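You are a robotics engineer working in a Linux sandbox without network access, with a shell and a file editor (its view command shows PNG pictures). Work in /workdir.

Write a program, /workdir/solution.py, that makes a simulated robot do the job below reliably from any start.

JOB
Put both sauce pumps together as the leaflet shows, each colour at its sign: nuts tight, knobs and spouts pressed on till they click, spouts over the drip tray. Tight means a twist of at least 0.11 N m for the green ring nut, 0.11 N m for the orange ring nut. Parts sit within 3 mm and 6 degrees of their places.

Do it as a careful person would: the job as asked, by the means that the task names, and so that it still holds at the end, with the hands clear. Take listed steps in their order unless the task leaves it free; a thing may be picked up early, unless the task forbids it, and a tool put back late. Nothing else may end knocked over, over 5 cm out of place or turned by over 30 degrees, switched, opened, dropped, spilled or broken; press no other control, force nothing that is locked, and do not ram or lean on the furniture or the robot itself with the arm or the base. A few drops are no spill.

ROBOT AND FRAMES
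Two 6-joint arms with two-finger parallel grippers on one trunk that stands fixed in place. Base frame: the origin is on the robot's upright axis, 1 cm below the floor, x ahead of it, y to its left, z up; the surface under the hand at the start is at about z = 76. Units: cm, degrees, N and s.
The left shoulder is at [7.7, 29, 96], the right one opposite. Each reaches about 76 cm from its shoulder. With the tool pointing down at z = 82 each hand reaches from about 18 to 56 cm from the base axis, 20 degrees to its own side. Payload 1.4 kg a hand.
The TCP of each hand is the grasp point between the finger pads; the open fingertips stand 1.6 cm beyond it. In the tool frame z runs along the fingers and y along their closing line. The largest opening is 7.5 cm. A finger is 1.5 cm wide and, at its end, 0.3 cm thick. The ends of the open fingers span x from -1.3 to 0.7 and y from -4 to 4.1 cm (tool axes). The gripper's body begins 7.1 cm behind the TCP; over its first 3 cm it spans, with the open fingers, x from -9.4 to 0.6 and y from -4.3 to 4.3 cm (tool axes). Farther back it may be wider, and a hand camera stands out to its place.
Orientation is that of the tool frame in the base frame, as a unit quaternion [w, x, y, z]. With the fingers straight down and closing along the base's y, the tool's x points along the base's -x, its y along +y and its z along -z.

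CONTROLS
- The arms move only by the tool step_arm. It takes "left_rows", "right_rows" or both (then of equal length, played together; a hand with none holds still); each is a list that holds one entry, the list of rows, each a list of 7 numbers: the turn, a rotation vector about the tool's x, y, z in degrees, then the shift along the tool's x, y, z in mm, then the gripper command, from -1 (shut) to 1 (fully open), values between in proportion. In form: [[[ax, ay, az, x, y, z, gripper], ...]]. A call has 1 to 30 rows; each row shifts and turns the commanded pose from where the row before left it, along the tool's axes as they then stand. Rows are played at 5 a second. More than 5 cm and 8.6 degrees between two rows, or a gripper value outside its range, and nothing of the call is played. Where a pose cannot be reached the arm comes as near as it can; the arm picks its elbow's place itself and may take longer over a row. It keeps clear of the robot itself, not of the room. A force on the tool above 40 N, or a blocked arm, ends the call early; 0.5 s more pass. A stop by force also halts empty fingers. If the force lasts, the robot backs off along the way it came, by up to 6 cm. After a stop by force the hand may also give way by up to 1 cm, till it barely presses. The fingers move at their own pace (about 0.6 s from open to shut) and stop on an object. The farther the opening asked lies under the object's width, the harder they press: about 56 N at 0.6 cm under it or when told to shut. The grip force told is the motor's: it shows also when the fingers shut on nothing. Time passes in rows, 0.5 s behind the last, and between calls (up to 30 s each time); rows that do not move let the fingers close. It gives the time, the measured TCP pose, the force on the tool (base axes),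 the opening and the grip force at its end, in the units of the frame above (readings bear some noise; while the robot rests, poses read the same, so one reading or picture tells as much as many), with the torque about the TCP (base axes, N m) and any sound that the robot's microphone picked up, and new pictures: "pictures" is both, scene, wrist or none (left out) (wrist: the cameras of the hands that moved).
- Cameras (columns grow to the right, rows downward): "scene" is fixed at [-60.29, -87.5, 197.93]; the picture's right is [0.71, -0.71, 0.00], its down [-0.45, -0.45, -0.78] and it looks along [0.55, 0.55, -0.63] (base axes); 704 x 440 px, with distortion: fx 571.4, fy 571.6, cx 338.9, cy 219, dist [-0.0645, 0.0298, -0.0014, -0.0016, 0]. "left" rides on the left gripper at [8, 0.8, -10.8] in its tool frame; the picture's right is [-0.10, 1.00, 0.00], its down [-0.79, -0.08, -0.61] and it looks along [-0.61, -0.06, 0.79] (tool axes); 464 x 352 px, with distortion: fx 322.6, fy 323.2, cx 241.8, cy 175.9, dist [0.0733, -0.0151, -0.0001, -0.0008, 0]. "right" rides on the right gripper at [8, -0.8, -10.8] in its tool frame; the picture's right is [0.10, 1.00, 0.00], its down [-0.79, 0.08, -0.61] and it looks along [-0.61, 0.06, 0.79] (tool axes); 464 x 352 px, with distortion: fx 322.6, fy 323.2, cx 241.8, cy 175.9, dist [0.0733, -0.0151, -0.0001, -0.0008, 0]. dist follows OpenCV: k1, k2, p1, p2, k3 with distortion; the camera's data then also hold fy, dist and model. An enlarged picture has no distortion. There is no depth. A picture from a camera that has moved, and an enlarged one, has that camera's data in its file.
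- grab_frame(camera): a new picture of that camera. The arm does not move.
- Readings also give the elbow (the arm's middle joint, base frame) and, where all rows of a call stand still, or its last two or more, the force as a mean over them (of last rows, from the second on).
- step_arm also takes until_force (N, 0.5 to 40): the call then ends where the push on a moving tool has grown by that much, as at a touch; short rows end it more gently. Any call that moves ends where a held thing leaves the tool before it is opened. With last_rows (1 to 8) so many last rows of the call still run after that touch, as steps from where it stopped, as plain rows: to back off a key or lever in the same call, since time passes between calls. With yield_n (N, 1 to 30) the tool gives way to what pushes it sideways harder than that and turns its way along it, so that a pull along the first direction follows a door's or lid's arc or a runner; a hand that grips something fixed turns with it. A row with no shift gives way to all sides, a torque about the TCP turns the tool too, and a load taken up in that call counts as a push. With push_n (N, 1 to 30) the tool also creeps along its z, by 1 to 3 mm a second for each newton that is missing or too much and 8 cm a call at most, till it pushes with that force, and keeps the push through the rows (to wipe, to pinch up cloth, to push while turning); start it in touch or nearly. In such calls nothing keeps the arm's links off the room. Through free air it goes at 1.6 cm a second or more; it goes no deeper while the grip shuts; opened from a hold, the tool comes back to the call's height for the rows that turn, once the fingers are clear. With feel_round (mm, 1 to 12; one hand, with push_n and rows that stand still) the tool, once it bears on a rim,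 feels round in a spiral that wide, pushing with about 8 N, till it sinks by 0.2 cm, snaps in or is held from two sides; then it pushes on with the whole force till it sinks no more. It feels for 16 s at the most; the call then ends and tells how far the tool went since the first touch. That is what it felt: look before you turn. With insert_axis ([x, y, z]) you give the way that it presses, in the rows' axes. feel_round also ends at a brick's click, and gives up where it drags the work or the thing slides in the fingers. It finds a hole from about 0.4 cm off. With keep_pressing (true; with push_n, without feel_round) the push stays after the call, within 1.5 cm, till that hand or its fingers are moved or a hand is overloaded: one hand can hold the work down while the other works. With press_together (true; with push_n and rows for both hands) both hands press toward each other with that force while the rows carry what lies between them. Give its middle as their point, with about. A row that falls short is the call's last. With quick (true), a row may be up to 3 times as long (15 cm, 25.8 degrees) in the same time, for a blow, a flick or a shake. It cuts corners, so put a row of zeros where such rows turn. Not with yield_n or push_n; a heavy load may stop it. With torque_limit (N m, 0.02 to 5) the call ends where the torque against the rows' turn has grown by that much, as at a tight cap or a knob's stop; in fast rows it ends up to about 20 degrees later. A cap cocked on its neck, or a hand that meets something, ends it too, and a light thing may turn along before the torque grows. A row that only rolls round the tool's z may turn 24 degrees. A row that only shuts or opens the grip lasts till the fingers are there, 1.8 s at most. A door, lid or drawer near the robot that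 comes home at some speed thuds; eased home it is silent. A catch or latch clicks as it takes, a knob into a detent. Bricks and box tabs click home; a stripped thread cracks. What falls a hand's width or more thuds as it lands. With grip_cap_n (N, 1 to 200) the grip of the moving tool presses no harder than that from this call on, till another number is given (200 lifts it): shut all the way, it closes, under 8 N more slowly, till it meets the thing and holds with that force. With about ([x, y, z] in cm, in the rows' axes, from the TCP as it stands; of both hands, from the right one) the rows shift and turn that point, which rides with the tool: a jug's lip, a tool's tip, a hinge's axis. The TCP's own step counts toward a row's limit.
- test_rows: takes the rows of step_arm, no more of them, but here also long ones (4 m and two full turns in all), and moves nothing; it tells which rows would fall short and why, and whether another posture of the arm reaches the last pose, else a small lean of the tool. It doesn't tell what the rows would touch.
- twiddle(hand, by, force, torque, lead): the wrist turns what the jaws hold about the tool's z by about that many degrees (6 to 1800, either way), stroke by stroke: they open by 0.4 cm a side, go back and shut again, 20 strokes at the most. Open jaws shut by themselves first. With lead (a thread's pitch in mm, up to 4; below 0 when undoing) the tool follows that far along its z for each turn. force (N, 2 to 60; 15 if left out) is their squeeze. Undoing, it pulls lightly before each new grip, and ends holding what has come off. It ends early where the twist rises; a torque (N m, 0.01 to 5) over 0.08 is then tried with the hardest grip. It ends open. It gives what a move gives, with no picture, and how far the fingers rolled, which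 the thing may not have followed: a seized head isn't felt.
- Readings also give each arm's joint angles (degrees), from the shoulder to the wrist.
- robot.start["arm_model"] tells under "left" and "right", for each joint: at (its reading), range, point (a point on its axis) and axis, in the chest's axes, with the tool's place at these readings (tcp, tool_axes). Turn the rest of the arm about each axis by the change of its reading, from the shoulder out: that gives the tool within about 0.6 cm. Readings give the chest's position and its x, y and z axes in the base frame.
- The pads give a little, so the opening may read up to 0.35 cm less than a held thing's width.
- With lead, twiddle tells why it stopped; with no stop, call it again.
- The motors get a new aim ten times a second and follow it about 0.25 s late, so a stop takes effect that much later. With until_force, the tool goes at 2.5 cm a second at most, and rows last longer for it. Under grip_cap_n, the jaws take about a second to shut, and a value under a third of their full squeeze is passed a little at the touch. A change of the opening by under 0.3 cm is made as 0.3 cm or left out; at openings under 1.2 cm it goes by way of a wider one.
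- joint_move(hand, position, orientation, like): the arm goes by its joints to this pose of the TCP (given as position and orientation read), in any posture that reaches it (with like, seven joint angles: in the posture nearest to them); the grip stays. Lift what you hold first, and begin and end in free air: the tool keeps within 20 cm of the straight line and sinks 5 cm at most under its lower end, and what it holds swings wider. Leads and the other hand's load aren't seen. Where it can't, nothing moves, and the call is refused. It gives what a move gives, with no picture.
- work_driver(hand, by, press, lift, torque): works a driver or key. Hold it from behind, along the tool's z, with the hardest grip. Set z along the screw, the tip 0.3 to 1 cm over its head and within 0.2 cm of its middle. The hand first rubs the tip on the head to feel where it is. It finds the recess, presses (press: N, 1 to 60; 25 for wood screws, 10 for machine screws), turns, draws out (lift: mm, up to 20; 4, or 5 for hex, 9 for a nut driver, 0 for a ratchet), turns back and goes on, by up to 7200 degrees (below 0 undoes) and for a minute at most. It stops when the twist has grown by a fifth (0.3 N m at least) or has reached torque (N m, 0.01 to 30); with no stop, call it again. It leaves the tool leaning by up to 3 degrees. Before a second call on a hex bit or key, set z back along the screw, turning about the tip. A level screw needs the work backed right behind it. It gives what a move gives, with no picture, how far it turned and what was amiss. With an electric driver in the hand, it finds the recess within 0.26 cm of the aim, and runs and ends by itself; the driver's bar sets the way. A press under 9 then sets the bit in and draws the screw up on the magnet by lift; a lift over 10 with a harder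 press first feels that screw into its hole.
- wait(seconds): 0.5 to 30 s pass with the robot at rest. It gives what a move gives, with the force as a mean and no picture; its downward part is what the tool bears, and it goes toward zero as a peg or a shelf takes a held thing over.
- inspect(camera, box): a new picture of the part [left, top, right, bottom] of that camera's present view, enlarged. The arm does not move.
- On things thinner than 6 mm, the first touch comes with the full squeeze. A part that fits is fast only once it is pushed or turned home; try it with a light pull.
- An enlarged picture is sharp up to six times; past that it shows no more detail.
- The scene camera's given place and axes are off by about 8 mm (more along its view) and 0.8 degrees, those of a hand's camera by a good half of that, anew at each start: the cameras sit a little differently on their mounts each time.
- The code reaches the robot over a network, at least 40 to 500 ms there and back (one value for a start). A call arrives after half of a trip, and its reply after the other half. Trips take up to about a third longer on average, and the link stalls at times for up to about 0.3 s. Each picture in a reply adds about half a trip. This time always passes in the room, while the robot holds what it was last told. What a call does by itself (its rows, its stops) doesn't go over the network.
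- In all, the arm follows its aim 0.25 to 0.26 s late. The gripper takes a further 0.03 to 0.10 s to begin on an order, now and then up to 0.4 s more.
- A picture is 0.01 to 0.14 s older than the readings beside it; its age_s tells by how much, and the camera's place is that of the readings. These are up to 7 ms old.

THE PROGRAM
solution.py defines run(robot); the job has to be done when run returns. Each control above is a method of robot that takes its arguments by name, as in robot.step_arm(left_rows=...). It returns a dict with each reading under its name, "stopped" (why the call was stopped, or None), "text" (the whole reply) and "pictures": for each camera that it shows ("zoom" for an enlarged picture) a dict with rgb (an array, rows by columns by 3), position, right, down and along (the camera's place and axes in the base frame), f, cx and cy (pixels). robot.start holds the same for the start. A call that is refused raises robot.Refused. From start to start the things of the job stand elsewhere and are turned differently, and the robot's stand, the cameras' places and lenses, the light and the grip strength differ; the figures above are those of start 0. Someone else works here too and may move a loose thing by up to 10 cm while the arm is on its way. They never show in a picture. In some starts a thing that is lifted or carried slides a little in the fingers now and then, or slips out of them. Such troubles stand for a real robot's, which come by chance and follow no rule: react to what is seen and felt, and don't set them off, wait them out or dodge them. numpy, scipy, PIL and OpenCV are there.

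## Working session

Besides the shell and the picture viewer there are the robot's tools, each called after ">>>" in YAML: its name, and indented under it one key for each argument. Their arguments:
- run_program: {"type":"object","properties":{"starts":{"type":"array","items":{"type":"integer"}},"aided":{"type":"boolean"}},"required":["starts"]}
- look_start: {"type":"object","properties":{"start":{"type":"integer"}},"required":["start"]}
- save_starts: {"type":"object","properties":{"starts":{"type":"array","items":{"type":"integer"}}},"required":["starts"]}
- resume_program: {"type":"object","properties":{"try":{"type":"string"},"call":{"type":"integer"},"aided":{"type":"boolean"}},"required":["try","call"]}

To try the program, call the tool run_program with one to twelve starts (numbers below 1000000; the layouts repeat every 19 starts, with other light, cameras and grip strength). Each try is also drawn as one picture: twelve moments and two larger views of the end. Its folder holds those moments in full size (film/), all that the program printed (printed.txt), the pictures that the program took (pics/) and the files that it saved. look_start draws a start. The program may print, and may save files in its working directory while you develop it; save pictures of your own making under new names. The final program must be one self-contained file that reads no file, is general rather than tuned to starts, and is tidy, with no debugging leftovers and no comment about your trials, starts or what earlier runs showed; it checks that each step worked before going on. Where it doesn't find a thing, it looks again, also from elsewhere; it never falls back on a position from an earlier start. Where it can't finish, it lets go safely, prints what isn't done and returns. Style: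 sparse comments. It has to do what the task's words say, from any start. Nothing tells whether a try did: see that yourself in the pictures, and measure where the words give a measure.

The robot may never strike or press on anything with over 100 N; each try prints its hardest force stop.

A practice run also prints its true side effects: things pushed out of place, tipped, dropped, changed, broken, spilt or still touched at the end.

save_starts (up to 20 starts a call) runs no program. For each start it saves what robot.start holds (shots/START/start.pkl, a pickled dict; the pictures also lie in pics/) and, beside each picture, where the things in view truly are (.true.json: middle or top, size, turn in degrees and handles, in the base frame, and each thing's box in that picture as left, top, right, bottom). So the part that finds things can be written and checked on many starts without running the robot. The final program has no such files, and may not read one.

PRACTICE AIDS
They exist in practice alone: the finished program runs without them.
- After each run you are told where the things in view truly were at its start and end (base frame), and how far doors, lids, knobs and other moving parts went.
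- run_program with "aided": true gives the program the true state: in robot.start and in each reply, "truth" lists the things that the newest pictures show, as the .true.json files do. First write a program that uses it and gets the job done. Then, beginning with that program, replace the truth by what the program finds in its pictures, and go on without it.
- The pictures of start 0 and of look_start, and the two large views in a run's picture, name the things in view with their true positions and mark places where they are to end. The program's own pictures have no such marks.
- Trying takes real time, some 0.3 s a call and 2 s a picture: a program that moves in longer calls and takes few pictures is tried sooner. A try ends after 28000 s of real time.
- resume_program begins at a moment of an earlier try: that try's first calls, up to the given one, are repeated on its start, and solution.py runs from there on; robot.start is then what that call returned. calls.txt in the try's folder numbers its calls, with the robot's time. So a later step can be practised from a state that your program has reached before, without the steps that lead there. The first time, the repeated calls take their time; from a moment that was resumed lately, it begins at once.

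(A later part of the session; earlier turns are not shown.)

>>> run_program:
  starts: [77,80,82,84,85,86,87,90,91,93,94,98]
  aided: false

```text
start 77: the program ran to its end; ended at 1910 s after 783 calls; force stops 0; side effects: none; picture: runs/064_start77/film.png
truly, at the start (base frame, cm): sauce station middle [45.5, 3.3, 77.3], turned -94.0 degrees; sauce jar middle [55.2, 20.5, 79.7], turned -92.0 degrees; green jar lid middle [55.6, 31.0, 76.9], turned -92.0 degrees; green pump barrel middle [43.1, 19.0, 80.3], turned -92.0 degrees; valve ball middle [32.3, 3.0, 75.8], turned -157.0 degrees; pump spring middle [34.3, 24.4, 77.5], turned -92.0 degrees; green piston middle [43.4, 25.8, 79.7], turned -92.0 degrees; portion collar middle [34.6, 29.9, 76.3], turned -92.0 degrees; sauce jar middle [53.8, -14.9, 79.7], turned -94.0 degrees; orange jar lid middle [53.2, -25.4, 76.9], turned -94.0 degrees; orange pump barrel middle [42.0, -12.2, 80.3], turned -94.0 degrees; valve ball middle [36.6, -10.7, 76.3], turned -99.0 degrees; pump spring middle [32.7, -16.6, 77.5], turned -94.0 degrees; orange piston middle [41.6, -19.0, 79.7], turned -94.0 degrees; portion collar middle [32.3, -22.1, 76.3], turned -94.0 degrees; green ring nut middle [34.8, 35.9, 76.3], turned -92.0 degrees
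truly, at the end (base frame, cm): sauce station middle [45.5, 3.3, 77.3], turned -94.0 degrees; sauce jar middle [49.3, 7.9, 80.0], turned -94.0 degrees; green jar lid middle [49.3, 7.9, 85.0], turned -95.0 degrees; green pump barrel middle [51.5, 7.7, 82.1], turned -97.0 degrees; pump spring middle [51.5, 7.8, 81.6], turned -86.0 degrees; green piston middle [51.5, 7.8, 87.8], turned -127.0 degrees; portion collar middle [51.5, 7.7, 88.3], turned -112.0 degrees; sauce jar middle [48.6, -1.6, 80.0], turned -94.0 degrees; orange jar lid middle [48.6, -1.6, 85.0], turned -95.0 degrees; orange pump barrel middle [50.9, -1.8, 82.1], turned -97.0 degrees; orange piston middle [50.9, -1.7, 87.8], turned -88.0 degrees; portion collar middle [50.9, -1.7, 88.3], turned -97.0 degrees; green ring nut middle [51.5, 7.7, 86.6], turned -127.0 degrees; green pump knob middle [51.5, 7.8, 92.1], turned -113.0 degrees; green spout middle [42.8, 8.5, 88.3], turned -95.0 degrees; orange ring nut middle [50.9, -1.8, 86.6], turned -111.0 degrees
Both pumps are put together.

start 80: the program ran to its end; ended at 2496 s after 1027 calls; force stops 0; side effects: none; picture: runs/064_start80/film.png
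truly, at the start (base frame, cm): sauce station middle [51.0, 15.3, 76.8], turned -86.0 degrees; sauce jar middle [59.3, 33.5, 79.2], turned -86.0 degrees; green jar lid middle [58.7, 44.0, 76.4], turned -86.0 degrees; green pump barrel middle [47.5, 30.8, 79.8], turned -86.0 degrees; valve ball middle [39.3, 27.9, 75.8], turned 171.0 degrees; pump spring middle [38.2, 35.2, 77.0], turned -86.0 degrees; green piston middle [47.1, 37.6, 79.2], turned -86.0 degrees; portion collar middle [37.9, 40.7, 75.8], turned -86.0 degrees; sauce jar middle [61.6, -1.8, 79.2], turned -86.0 degrees; orange jar lid middle [62.2, -12.3, 76.4], turned -86.0 degrees; orange pump barrel middle [49.4, -0.6, 79.8], turned -86.0 degrees; valve ball middle [37.7, 17.3, 75.3], turned 80.0 degrees; pump spring middle [40.8, -6.1, 77.0], turned -86.0 degrees; orange piston middle [49.9, -7.4, 79.2], turned -86.0 degrees; portion collar middle [41.1, -11.6, 75.8], turned -86.0 degrees; green ring nut middle [37.5, 46.7, 75.8], turned -86.0 degrees
truly, at the end (base frame, cm): sauce station middle [51.0, 15.3, 76.8], turned -86.0 degrees; sauce jar middle [54.1, 20.3, 79.5], turned -87.0 degrees; green jar lid middle [54.1, 20.3, 84.5], turned -88.0 degrees; green pump barrel middle [56.3, 20.4, 81.6], turned -89.0 degrees; valve ball middle [56.3, 20.4, 78.1], turned -138.0 degrees; pump spring middle [56.4, 20.4, 81.1], turned -133.0 degrees; green piston middle [56.3, 20.5, 87.3], turned -107.0 degrees; portion collar middle [56.3, 20.4, 87.8], turned -124.0 degrees; sauce jar middle [54.7, 10.8, 79.5], turned -86.0 degrees; orange jar lid middle [54.8, 10.8, 84.5], turned -86.0 degrees; orange pump barrel middle [57.0, 10.9, 81.6], turned -87.0 degrees; valve ball middle [57.1, 11.0,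 78.1], turned 55.0 degrees; pump spring middle [57.1, 11.0, 81.1], turned -75.0 degrees; orange piston middle [57.1, 11.0, 87.3], turned -82.0 degrees; portion collar middle [57.1, 11.0, 87.8], turned -71.0 degrees; green ring nut middle [56.3, 20.4, 86.1], turned -133.0 degrees
Trouble: stopped in row 8 (right hand): the held thing left the tool; the commanded pose is now the measured one.
Trouble: stopped in row 2 (left hand): the held thing left the tool; the commanded pose is now the measured one.
Both pumps are put together.

start 82: the program ran to its end; ended at 1944 s after 902 calls; force stops 0; side effects: none; picture: runs/064_start82/film.png
truly, at the start (base frame, cm): sauce station middle [47.3, -6.0, 78.0], turned -97.0 degrees; sauce jar middle [58.8, 10.4, 80.4], turned -97.0 degrees; green jar lid middle [60.1, 20.8, 77.6], turned -97.0 degrees; green pump barrel middle [46.7, 9.8, 81.0], turned -97.0 degrees; valve ball middle [35.0, -3.1, 76.5], turned 137.0 degrees; pump spring middle [38.3, 15.9, 78.2], turned -97.0 degrees; green piston middle [47.5, 16.6, 80.4], turned -97.0 degrees; portion collar middle [39.0, 21.3, 77.0], turned -97.0 degrees; sauce jar middle [54.7, -24.7, 80.4], turned -97.0 degrees; orange jar lid middle [53.4, -35.2, 77.6], turned -97.0 degrees; orange pump barrel middle [43.0, -21.3, 81.0], turned -97.0 degrees; valve ball middle [37.0, -21.8, 77.0], turned -66.0 degrees; pump spring middle [33.4, -25.2, 78.2], turned -97.0 degrees; orange piston middle [42.2, -28.1, 80.4], turned -97.0 degrees; portion collar middle [32.8, -30.7, 77.0], turned -97.0 degrees; green ring nut middle [39.7, 27.3, 77.0], turned -97.0 degrees
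truly, at the end (base frame, cm): sauce station middle [47.3, -6.0, 78.0], turned -97.0 degrees; sauce jar middle [51.2, -1.7, 80.7], turned -98.0 degrees; green jar lid middle [51.2, -1.7, 85.7], turned -98.0 degrees; green pump barrel middle [53.4, -2.0, 82.8], turned -99.0 degrees; pump spring middle [53.4, -2.1, 82.3], turned -103.0 degrees; green piston middle [53.4, -2.0, 88.5], turned -121.0 degrees; portion collar middle [53.4, -2.1, 89.0], turned -109.0 degrees; sauce jar middle [50.2, -11.2, 80.7], turned -97.0 degrees; orange jar lid middle [50.2, -11.2, 85.7], turned -98.0 degrees; orange pump barrel middle [52.4, -11.4, 82.8], turned -100.0 degrees; orange piston middle [52.5, -11.4, 88.5], turned -92.0 degrees; portion collar middle [52.4, -11.4, 89.0], turned -52.0 degrees; green ring nut middle [53.4, -2.0, 87.3], turned -127.0 degrees; green pump knob middle [53.4, -2.0, 92.8], turned -129.0 degrees; green spout middle [44.7, -0.7, 89.0], turned -98.0 degrees; orange ring nut middle [52.4, -11.4, 87.3], turned -39.0 degrees
Both pumps are put together.

start 84: the program ran to its end; ended at 1913 s after 823 calls; force stops 0; side effects: none; picture: runs/064_start84/film.png
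truly, at the start (base frame, cm): sauce station middle [44.8, -2.1, 77.1], turned -94.0 degrees; sauce jar middle [56.8, 14.7, 79.5], turned -93.0 degrees; green jar lid middle [57.4, 25.2, 76.7], turned -93.0 degrees; green pump barrel middle [44.7, 13.4, 80.1], turned -93.0 degrees; valve ball middle [38.1, 15.1, 76.1], turned 12.0 degrees; pump spring middle [36.0, 18.9, 77.3], turned -93.0 degrees; green piston middle [45.1, 20.2, 79.5], turned -93.0 degrees; portion collar middle [36.4, 24.4, 76.1], turned -93.0 degrees; sauce jar middle [54.8, -20.6, 79.5], turned -93.0 degrees; orange jar lid middle [54.1, -31.1, 76.7], turned -93.0 degrees; orange pump barrel middle [42.9, -17.9, 80.1], turned -93.0 degrees; valve ball middle [35.8, -17.4, 76.1], turned 24.0 degrees; pump spring middle [33.6, -22.4, 77.3], turned -93.0 degrees; orange piston middle [42.5, -24.7, 79.5], turned -93.0 degrees; portion collar middle [33.3, -27.9, 76.1], turned -93.0 degrees; green ring nut middle [36.7, 30.4, 76.1], turned -93.0 degrees
truly, at the end (base frame, cm): sauce station middle [44.8, -2.1, 77.1], turned -94.0 degrees; sauce jar middle [48.6, 2.4, 79.8], turned -95.0 degrees; green jar lid middle [48.5, 2.5, 84.8], turned -95.0 degrees; green pump barrel middle [50.7, 2.3, 81.9], turned -97.0 degrees; valve ball middle [50.7, 2.3, 78.4], turned -13.0 degrees; pump spring middle [50.8, 2.4, 81.4], turned -130.0 degrees; green piston middle [50.8, 2.3, 87.6], turned -140.0 degrees; portion collar middle [50.8, 2.3, 88.1], turned -110.0 degrees; sauce jar middle [47.9, -7.1, 79.8], turned -95.0 degrees; orange jar lid middle [47.9, -7.1, 84.8], turned -95.0 degrees; orange pump barrel middle [50.1, -7.2, 81.9], turned -97.0 degrees; orange piston middle [50.2, -7.1, 87.6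], turned -74.0 degrees; portion collar middle [50.1, -7.2, 88.1], turned -83.0 degrees; green ring nut middle [50.7, 2.3, 86.4], turned -127.0 degrees; green pump knob middle [50.8, 2.3, 91.9], turned -127.0 degrees; green spout middle [42.0, 3.1, 88.1], turned -96.0 degrees
Both pumps are put together.

start 85: the program ran to its end; ended at 2010 s after 961 calls; force stops 0; side effects: none; picture: runs/064_start85/film.png
truly, at the start (base frame, cm): sauce station middle [50.5, 7.8, 77.8], turned -90.0 degrees; sauce jar middle [60.0, 25.5, 80.3], turned -90.0 degrees; green jar lid middle [60.0, 36.0, 77.4], turned -90.0 degrees; green pump barrel middle [48.0, 23.5, 80.9], turned -90.0 degrees; valve ball middle [37.3, 0.7, 76.3], turned -132.0 degrees; pump spring middle [39.0, 28.5, 78.0], turned -90.0 degrees; green piston middle [48.0, 30.3, 80.3], turned -90.0 degrees; portion collar middle [39.0, 34.0, 76.8], turned -90.0 degrees; sauce jar middle [62.3, -9.5, 80.3], turned -90.0 degrees; orange jar lid middle [62.3, -20.0, 77.4], turned -90.0 degrees; orange pump barrel middle [50.3, -7.6, 80.9], turned -90.0 degrees; valve ball middle [43.9, -5.8, 76.8], turned -57.0 degrees; pump spring middle [41.3, -12.7, 78.0], turned -90.0 degrees; orange piston middle [50.3, -14.4, 80.3], turned -90.0 degrees; portion collar middle [41.3, -18.2, 76.8], turned -90.0 degrees; green ring nut middle [39.0, 40.0, 76.9], turned -90.0 degrees
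truly, at the end (base frame, cm): sauce station middle [50.5, 7.8, 77.8], turned -90.0 degrees; sauce jar middle [53.9, 12.6, 80.6], turned -91.0 degrees; green jar lid middle [54.0, 12.6, 85.5], turned -91.0 degrees; green pump barrel middle [56.2, 12.5, 82.7], turned 177.0 degrees; valve ball middle [56.2, 12.5, 79.1], turned -26.0 degrees; pump spring middle [56.1, 12.5, 82.1], turned 146.0 degrees; green piston middle [56.3, 12.6, 88.4], turned 165.0 degrees; portion collar middle [56.3, 12.6, 88.8], turned -108.0 degrees; sauce jar middle [54.0, 3.0, 80.6], turned -90.0 degrees; orange jar lid middle [53.9, 3.1, 85.5], turned -91.0 degrees; orange pump barrel middle [56.1, 3.1, 82.7], turned -91.0 degrees; valve ball middle [56.1, 3.1, 79.1], turned -57.0 degrees; orange piston middle [56.2, 3.1, 88.4], turned -79.0 degrees; portion collar middle [56.1, 3.1, 88.8], turned -46.0 degrees; green ring nut middle [56.2, 12.5, 87.2], turned 156.0 degrees; green pump knob middle [56.3, 12.6, 92.7], turned -123.0 degrees
Both pumps are put together.

start 86: the program ran to its end; ended at 1908 s after 826 calls; force stops 0; side effects: none; picture: runs/064_start86/film.png
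truly, at the start (base frame, cm): sauce station middle [41.8, 2.2, 77.6], turned -84.0 degrees; sauce jar middle [51.3, 21.1, 80.0], turned -83.0 degrees; green jar lid middle [50.0, 31.5, 77.2], turned -83.0 degrees; green pump barrel middle [39.7, 17.6, 80.6], turned -83.0 degrees; valve ball middle [33.3, 16.9, 76.6], turned 174.0 degrees; pump spring middle [30.1, 21.4, 77.8], turned -83.0 degrees; green piston middle [38.8, 24.3, 80.0], turned -83.0 degrees; portion collar middle [29.4, 26.9, 76.6], turned -83.0 degrees; sauce jar middle [52.1, -14.2, 80.0], turned -117.0 degrees; orange jar lid middle [54.3, -24.8, 77.2], turned -84.0 degrees; orange pump barrel middle [41.0, -13.7, 80.6], turned -84.0 degrees; valve ball middle [34.7, -11.3, 76.6], turned -9.0 degrees; pump spring middle [32.6, -19.6, 77.8], turned -84.0 degrees; orange piston middle [41.8, -20.4, 80.0], turned -84.0 degrees; portion collar middle [33.2, -25.1, 76.6], turned -84.0 degrees; green ring nut middle [28.7, 32.8, 76.6], turned -83.0 degrees
truly, at the end (base frame, cm): sauce station middle [41.8, 2.2, 77.6], turned -84.0 degrees; sauce jar middle [44.7, 7.4, 80.3], turned -84.0 degrees; green jar lid middle [44.7, 7.4, 85.3], turned -85.0 degrees; green pump barrel middle [46.9, 7.6, 82.4], turned -87.0 degrees; valve ball middle [46.9, 7.7, 78.9], turned 179.0 degrees; pump spring middle [46.9, 7.7, 81.9], turned -80.0 degrees; green piston middle [46.9, 7.7, 88.1], turned -102.0 degrees; portion collar middle [46.9, 7.7, 88.6], turned -72.0 degrees; sauce jar middle [45.8, -2.2, 80.3], turned -84.0 degrees; orange jar lid middle [45.7, -2.1, 85.3], turned -85.0 degrees; orange pump barrel middle [47.9, -1.9, 82.4], turned -87.0 degrees; valve ball middle [47.9, -1.9, 78.9],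 turned -81.0 degrees; orange piston middle [47.9, -1.8, 88.1], turned -79.0 degrees; portion collar middle [47.9, -1.9, 88.6], turned -82.0 degrees; green ring nut middle [46.9, 7.6, 86.9], turned -163.0 degrees; green pump knob middle [46.9, 7.7, 92.4], turned -103.0 degrees
Trouble: stopped in row 6 (right hand): the held thing left the tool; the commanded pose is now the measured one.
Trouble: stopped in row 2 (left hand): the held thing left the tool; the commanded pose is now the measured one.
Both pumps are put together.

start 87: the program ran to its end; ended at 1819 s after 886 calls; force stops 0; side effects: none; picture: runs/064_start87/film.png
truly, at the start (base frame, cm): sauce station middle [50.4, 6.1, 76.5], turned -93.0 degrees; sauce jar middle [61.4, 23.2, 79.0], turned -93.0 degrees; green jar lid middle [62.0, 33.7, 76.1], turned -93.0 degrees; green pump barrel middle [45.5, 22.4, 79.6], turned -101.0 degrees; valve ball middle [36.6, 11.7, 75.0], turned -16.0 degrees; pump spring middle [40.6, 27.3, 76.7], turned -93.0 degrees; green piston middle [49.7, 28.7, 79.0], turned -93.0 degrees; portion collar middle [40.9, 32.8, 75.5], turned -93.0 degrees; sauce jar middle [56.7, -11.9, 79.0], turned -94.0 degrees; orange jar lid middle [56.1, -22.3, 76.1], turned -94.0 degrees; orange pump barrel middle [44.9, -9.1, 79.6], turned -94.0 degrees; valve ball middle [35.9, -8.1, 75.5], turned -94.0 degrees; pump spring middle [35.6, -13.5, 76.7], turned -94.0 degrees; orange piston middle [44.4, -15.9, 79.0], turned -94.0 degrees; portion collar middle [35.2, -19.0, 75.5], turned -94.0 degrees; green ring nut middle [41.2, 38.8, 75.6], turned -93.0 degrees
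truly, at the end (base frame, cm): sauce station middle [50.4, 6.1, 76.5], turned -93.0 degrees; sauce jar middle [54.0, 10.8, 79.3], turned -93.0 degrees; green jar lid middle [53.9, 10.8, 84.2], turned -94.0 degrees; green pump barrel middle [56.1, 10.7, 81.4], turned -96.0 degrees; pump spring middle [56.1, 10.7, 80.8], turned -80.0 degrees; green piston middle [56.2, 10.7, 87.1], turned -85.0 degrees; portion collar middle [56.2, 10.7, 87.5], turned -128.0 degrees; sauce jar middle [53.6, 1.2, 79.3], turned -93.0 degrees; orange jar lid middle [53.7, 1.3, 84.2], turned -93.0 degrees; orange pump barrel middle [55.9, 1.2, 81.4], turned -94.0 degrees; orange piston middle [56.0, 1.3, 87.1], turned -96.0 degrees; portion collar middle [55.9, 1.2, 87.5], turned -91.0 degrees; green ring nut middle [56.1, 10.7, 85.9], turned -126.0 degrees; green pump knob middle [56.2, 10.7, 91.4], turned -125.0 degrees; green spout middle [47.4, 11.2, 87.5], turned -94.0 degrees; orange ring nut middle [55.9, 1.2, 85.9], turned -111.0 degrees
Both pumps are put together.

start 90: the program ran to its end; ended at 1733 s after 816 calls; force stops 0; side effects: none; picture: runs/064_start90/film.png
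truly, at the start (base frame, cm): sauce station middle [44.0, -0.3, 76.4], turned -84.0 degrees; sauce jar middle [51.7, 18.3, 78.8], turned -84.0 degrees; green jar lid middle [50.6, 28.7, 76.0], turned -84.0 degrees; green pump barrel middle [36.8, 13.5, 79.4], turned -57.0 degrees; valve ball middle [30.8, -0.7, 74.9], turned -141.0 degrees; pump spring middle [30.5, 19.2, 76.6], turned -84.0 degrees; green piston middle [39.3, 21.8, 78.8], turned -84.0 degrees; portion collar middle [29.9, 24.6, 75.4], turned -84.0 degrees; sauce jar middle [54.4, -16.8, 78.8], turned -83.0 degrees; orange jar lid middle [55.7, -27.3, 76.0], turned -83.0 degrees; orange pump barrel middle [42.3, -16.3, 79.4], turned -83.0 degrees; valve ball middle [33.9, -14.3, 75.4], turned 100.0 degrees; pump spring middle [33.9, -22.3, 76.6], turned -83.0 degrees; orange piston middle [43.1, -23.0, 78.8], turned -83.0 degrees; portion collar middle [34.6, -27.7, 75.4], turned -83.0 degrees; green ring nut middle [29.3, 30.6, 75.4], turned -84.0 degrees
truly, at the end (base frame, cm): sauce station middle [44.0, -0.3, 76.4], turned -84.0 degrees; sauce jar middle [47.0, 4.8, 79.1], turned -85.0 degrees; green jar lid middle [47.0, 4.8, 84.1], turned -85.0 degrees; green pump barrel middle [49.2, 5.0, 81.2], turned -87.0 degrees; valve ball middle [49.2, 5.0, 77.7], turned 142.0 degrees; pump spring middle [49.2, 5.0, 80.7], turned -88.0 degrees; green piston middle [49.3, 5.0, 86.9], turned -109.0 degrees; portion collar middle [49.3, 5.0, 87.4], turned -55.0 degrees; sauce jar middle [47.9, -4.7, 79.1], turned -85.0 degrees; orange jar lid middle [47.9, -4.7, 84.1], turned -85.0 degrees; orange pump barrel middle [50.0, -4.4, 81.2], turned -86.0 degrees; valve ball middle [50.0, -4.4, 77.7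], turned 53.0 degrees; orange piston middle [50.0, -4.4, 86.9], turned -69.0 degrees; portion collar middle [50.0, -4.4, 87.4], turned -57.0 degrees; green ring nut middle [49.2, 5.0, 85.7], turned -162.0 degrees; green pump knob middle [49.3, 5.0, 91.2], turned -103.0 degrees
Trouble: the green spout was not where it had been.
Both pumps are put together.

start 91: the program ran to its end; ended at 2047 s after 954 calls; force stops 0; side effects: none; picture: runs/064_start91/film.png
truly, at the start (base frame, cm): sauce station middle [52.2, 11.3, 77.7], turned -86.0 degrees; sauce jar middle [60.4, 29.7, 80.2], turned -86.0 degrees; green jar lid middle [59.6, 40.2, 77.3], turned -86.0 degrees; green pump barrel middle [48.5, 26.8, 80.8], turned -86.0 degrees; valve ball middle [43.3, 25.3, 76.7], turned 115.0 degrees; pump spring middle [39.2, 31.1, 77.9], turned -86.0 degrees; green piston middle [48.0, 33.6, 80.2], turned -86.0 degrees; portion collar middle [38.8, 36.6, 76.7], turned -86.0 degrees; sauce jar middle [63.0, -5.6, 80.2], turned -86.0 degrees; orange jar lid middle [63.8, -16.1, 77.3], turned -86.0 degrees; orange pump barrel middle [50.9, -4.5, 80.8], turned -86.0 degrees; valve ball middle [39.2, 10.0, 76.2], turned -159.0 degrees; pump spring middle [42.3, -10.2, 77.9], turned -86.0 degrees; orange piston middle [51.4, -11.3, 80.2], turned -86.0 degrees; portion collar middle [42.8, -15.7, 76.7], turned -86.0 degrees; green ring nut middle [38.3, 42.6, 76.8], turned -86.0 degrees
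truly, at the end (base frame, cm): sauce station middle [52.2, 11.3, 77.7], turned -86.0 degrees; sauce jar middle [55.3, 16.4, 80.5], turned -86.0 degrees; green jar lid middle [55.3, 16.4, 85.4], turned -87.0 degrees; green pump barrel middle [57.5, 16.5, 82.6], turned -89.0 degrees; valve ball middle [57.5, 16.5, 79.0], turned 165.0 degrees; pump spring middle [57.6, 16.5, 82.0], turned -95.0 degrees; green piston middle [57.6, 16.5, 88.3], turned -109.0 degrees; portion collar middle [57.5, 16.6, 88.7], turned -107.0 degrees; sauce jar middle [56.1, 6.9, 80.5], turned -86.0 degrees; orange jar lid middle [56.1, 6.9, 85.4], turned -86.0 degrees; orange pump barrel middle [58.3, 7.1, 82.6], turned -88.0 degrees; valve ball middle [58.2, 7.1, 79.0], turned 179.0 degrees; pump spring middle [58.3, 7.2, 82.0], turned -80.0 degrees; orange piston middle [58.2, 7.1, 88.3], turned -64.0 degrees; portion collar middle [58.3, 7.2, 88.7], turned -75.0 degrees; green ring nut middle [57.5, 16.5, 87.1], turned -116.0 degrees
Trouble: the orange lid was not where it had been.
Both pumps are put together.

start 93: the program ran to its end; ended at 2277 s after 1133 calls; force stops 0; side effects: none; picture: runs/064_start93/film.png
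truly, at the start (base frame, cm): sauce station middle [45.7, 7.3, 77.5], turned -84.0 degrees; sauce jar middle [56.5, 25.7, 79.9], turned -60.0 degrees; green jar lid middle [53.0, 37.2, 77.1], turned -83.0 degrees; green pump barrel middle [42.7, 23.3, 80.5], turned -83.0 degrees; valve ball middle [32.5, 19.6, 76.5], turned -30.0 degrees; pump spring middle [33.1, 27.1, 77.7], turned -83.0 degrees; green piston middle [41.8, 30.0, 79.9], turned -83.0 degrees; portion collar middle [32.4, 32.6, 76.5], turned -83.0 degrees; sauce jar middle [58.0, -8.8, 79.9], turned 91.0 degrees; orange jar lid middle [58.0, -19.8, 77.1], turned -84.0 degrees; orange pump barrel middle [46.8, -5.7, 80.5], turned -84.0 degrees; valve ball middle [34.8, -11.2, 76.5], turned -87.0 degrees; pump spring middle [36.4, -14.4, 77.7], turned -84.0 degrees; orange piston middle [45.5, -15.3, 79.9], turned -84.0 degrees; portion collar middle [36.9, -19.9, 76.5], turned -84.0 degrees; green ring nut middle [31.7, 38.5, 76.5], turned -83.0 degrees
truly, at the end (base frame, cm): sauce station middle [45.7, 7.3, 77.5], turned -84.0 degrees; sauce jar middle [48.7, 12.5, 80.2], turned -85.0 degrees; green jar lid middle [48.7, 12.5, 85.2], turned -85.0 degrees; green pump barrel middle [50.9, 12.7, 82.3], turned -87.0 degrees; valve ball middle [50.9, 12.7, 78.8], turned -44.0 degrees; pump spring middle [50.9, 12.6, 81.8], turned -86.0 degrees; green piston middle [51.0, 12.7, 88.0], turned -117.0 degrees; portion collar middle [51.0, 12.7, 88.5], turned -96.0 degrees; sauce jar middle [49.5, 2.9, 80.2], turned 96.0 degrees; orange jar lid middle [49.5, 2.9, 85.2], turned -84.0 degrees; orange pump barrel middle [51.7, 3.2, 82.3], turned -86.0 degrees; orange piston middle [51.6, 3.2, 88.0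], turned -75.0 degrees; portion collar middle [51.6, 3.2, 88.5], turned -74.0 degrees; green ring nut middle [50.9, 12.7, 86.8], turned -117.0 degrees; green pump knob middle [51.0, 12.7, 92.3], turned -118.0 degrees; green spout middle [42.2, 12.0, 88.5], turned -86.0 degrees
Trouble: the orange jar was not where it had been.
Trouble: the orange ball was not where it had been.
Trouble: the green collar was not where it had been.
Trouble: the orange nut does not get tight.
Both pumps are put together.

start 94: the program ran to its end; ended at 1900 s after 959 calls; force stops 0; side effects: none; picture: runs/064_start94/film.png
truly, at the start (base frame, cm): sauce station middle [54.3, 1.8, 77.6], turned -95.0 degrees; sauce jar middle [67.4, 18.1, 80.0], turned -96.0 degrees; green jar lid middle [68.5, 28.5, 77.2], turned -96.0 degrees; green pump barrel middle [55.3, 17.3, 80.6], turned -96.0 degrees; valve ball middle [41.6, 4.6, 76.1], turned 97.0 degrees; pump spring middle [46.8, 23.2, 77.8], turned -96.0 degrees; green piston middle [56.0, 24.1, 80.0], turned -96.0 degrees; portion collar middle [47.4, 28.7, 76.6], turned -96.0 degrees; sauce jar middle [60.8, -16.6, 80.0], turned -93.0 degrees; orange jar lid middle [60.2, -27.1, 77.2], turned -93.0 degrees; orange pump barrel middle [48.9, -13.9, 80.6], turned -93.0 degrees; valve ball middle [44.4, -14.1, 76.6], turned -160.0 degrees; pump spring middle [39.7, -18.4, 77.8], turned -93.0 degrees; orange piston middle [48.5, -20.7, 80.0], turned -93.0 degrees; portion collar middle [39.3, -23.9, 76.6], turned -93.0 degrees; green ring nut middle [48.0, 34.6, 76.6], turned -96.0 degrees
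truly, at the end (base frame, cm): sauce station middle [54.3, 1.8, 77.6], turned -95.0 degrees; sauce jar middle [58.2, 6.3, 80.3], turned -96.0 degrees; green jar lid middle [58.2, 6.3, 85.3], turned -96.0 degrees; green pump barrel middle [60.4, 6.0, 82.4], turned -96.0 degrees; pump spring middle [60.5, 6.1, 81.9], turned -98.0 degrees; portion collar middle [60.5, 6.1, 88.6], turned -111.0 degrees; sauce jar middle [57.3, -3.3, 80.3], turned -96.0 degrees; orange jar lid middle [57.3, -3.2, 85.3], turned -96.0 degrees; orange pump barrel middle [59.5, -3.5, 82.4], turned -96.0 degrees; orange piston middle [59.5, -3.6, 88.1], turned -99.0 degrees; portion collar middle [59.5, -3.5, 88.6], turned -86.0 degrees; green ring nut middle [60.4, 6.0, 86.9], turned -127.0 degrees; green pump knob middle [60.5, 6.0, 92.4], turned -112.0 degrees; green spout middle [51.7, 7.0, 88.6], turned -96.0 degrees; orange ring nut middle [59.5, -3.5, 86.9], turned -65.0 degrees; orange pump knob middle [59.5, -3.6, 92.4], turned -81.0 degrees
Trouble: the left hand missed the green barrel.
Trouble: the green barrel was not where it had been.
Both pumps are put together.

start 98: the program ran to its end; ended at 1883 s after 1051 calls; force stops 0; side effects: none; picture: runs/064_start98/film.png
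truly, at the start (base frame, cm): sauce station middle [38.2, 17.4, 77.3], turned -88.0 degrees; sauce jar middle [42.3, 35.5, 79.7], turned -85.0 degrees; green jar lid middle [41.3, 46.0, 76.9], turned -85.0 degrees; green pump barrel middle [22.0, 17.9, 79.8], turned 86.0 degrees; pump spring middle [21.1, 36.6, 77.5], turned -85.0 degrees; green piston middle [29.9, 39.2, 79.7], turned -85.0 degrees; portion collar middle [20.6, 42.0, 76.3], turned -85.0 degrees; sauce jar middle [45.5, 0.3, 79.7], turned -85.0 degrees; orange jar lid middle [46.5, -10.2, 76.9], turned -85.0 degrees; orange pump barrel middle [33.4, 1.2, 80.3], turned -85.0 degrees; valve ball middle [26.1, -1.0, 76.3], turned 118.0 degrees; pump spring middle [24.9, -4.7, 77.5], turned -85.0 degrees; orange piston middle [34.0, -5.6, 79.7], turned -85.0 degrees; portion collar middle [25.4, -10.1, 76.3], turned -85.0 degrees; green ring nut middle [20.0, 48.0, 76.3], turned -85.0 degrees; green pump knob middle [25.9, 44.0, 76.7], turned -85.0 degrees
truly, at the end (base frame, cm): sauce station middle [38.2, 17.4, 77.3], turned -88.0 degrees; sauce jar middle [41.5, 22.3, 80.0], turned -89.0 degrees; green jar lid middle [41.6, 22.3, 85.0], turned -89.0 degrees; green pump barrel middle [43.8, 22.4, 82.1], turned 89.0 degrees; green piston middle [43.7, 22.3, 87.8], turned -123.0 degrees; portion collar middle [43.7, 22.3, 88.3], turned 165.0 degrees; sauce jar middle [41.8, 12.8, 80.0], turned -89.0 degrees; orange jar lid middle [41.8, 12.8, 85.0], turned -89.0 degrees; orange pump barrel middle [44.0, 12.9, 82.1], turned -91.0 degrees; orange piston middle [43.9, 12.9, 87.8], turned -80.0 degrees; portion collar middle [44.0, 12.9, 88.3], turned -117.0 degrees; green ring nut middle [43.8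, 22.4, 86.7], turned -108.0 degrees; green pump knob middle [43.7, 22.3, 92.1], turned -167.0 degrees; green spout middle [35.0, 22.2, 88.3], turned -90.0 degrees; orange ring nut middle [44.0, 12.9, 86.7], turned -122.0 degrees; orange pump knob middle [43.9, 12.9, 92.1], turned -76.0 degrees
Both pumps are put together.
```

```bash
cd /workdir && cat pv.py && ls runs/064_start93 && ls runs/064_start93/pics | tail -5 && ls runs/064_start93/film && tail -15 runs/064_start93/calls.txt | cut -c1-300
```

```text
# python3 pv.py COLS SCALE run:a-b[:step] ... ; numbers are picture indices (negative from end)
import sys,glob,cv2,numpy as np
ims=[]
for a in sys.argv[3:]:
    run,rng=a.split(':',1); d='/workdir/runs/'+run.replace('s','_start')
    fs=sorted(glob.glob(d+'/pics/*zoom*.png'),key=lambda f:int(f.split('/')[-1].split('_')[0]))
    calls=[l.split() for l in open(d+'/calls.txt') if 'inspect' in l]
    ids=[]
    for r in rng.split(','): ids+=list(range(len(fs))[slice(*[int(x) if x else None for x in r.split(':')])]) if ':' in r else [int(r)%len(fs)]
    for i in ids:
        s=float(sys.argv[2]); im=cv2.resize(cv2.imread(fs[i]),None,fx=s,fy=s,interpolation=cv2.INTER_AREA if s<1 else cv2.INTER_CUBIC)
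        cv2.putText(im,f'{run[3:]} #{i} c{calls[i][0]} {float(calls[i][1]):.0f}s',(2,10),0,0.35,(0,255,255),1,cv2.LINE_AA); ims.append(im)
cols=int(sys.argv[1]); H,W=np.max([i.shape[:2] for i in ims],0); m=np.zeros((H*((len(ims)+cols-1)//cols),W*cols,3),np.uint8)
for k,i in enumerate(ims): m[k//cols*H:k//cols*H+i.shape[0],k%cols*W:k%cols*W+i.shape[1]]=i
cv2.imwrite('/tmp/m.png',m); print(m.shape)
calls.txt
film
film.png
pics
printed.txt
solution.py
990_zoom.png
993_zoom.json
993_zoom.png
995_zoom.json
995_zoom.png
00_0s.png
01_64s.png
02_118s.png
03_219s.png
04_335s.png
05_527s.png
06_776s.png
07_956s.png
08_1183s.png
09_1536s.png
10_1890s.png
11_2277s.png
1119 2252.2 s step_arm
1120 2253.7 s step_arm
1121 2255.2 s step_arm
1122 2256.7 s step_arm
1123 2258.2 s step_arm
1124 2259.7 s step_arm
1125 2262.0 s step_arm
1126 2263.5 s step_arm
1127 2266.0 s step_arm
1128 2266.2 s inspect
1129 2266.5 s inspect
1130 2267.9 s step_arm
1131 2268.9 s step_arm
1132 2272.8 s step_arm
1133 2277.2 s step_arm
```

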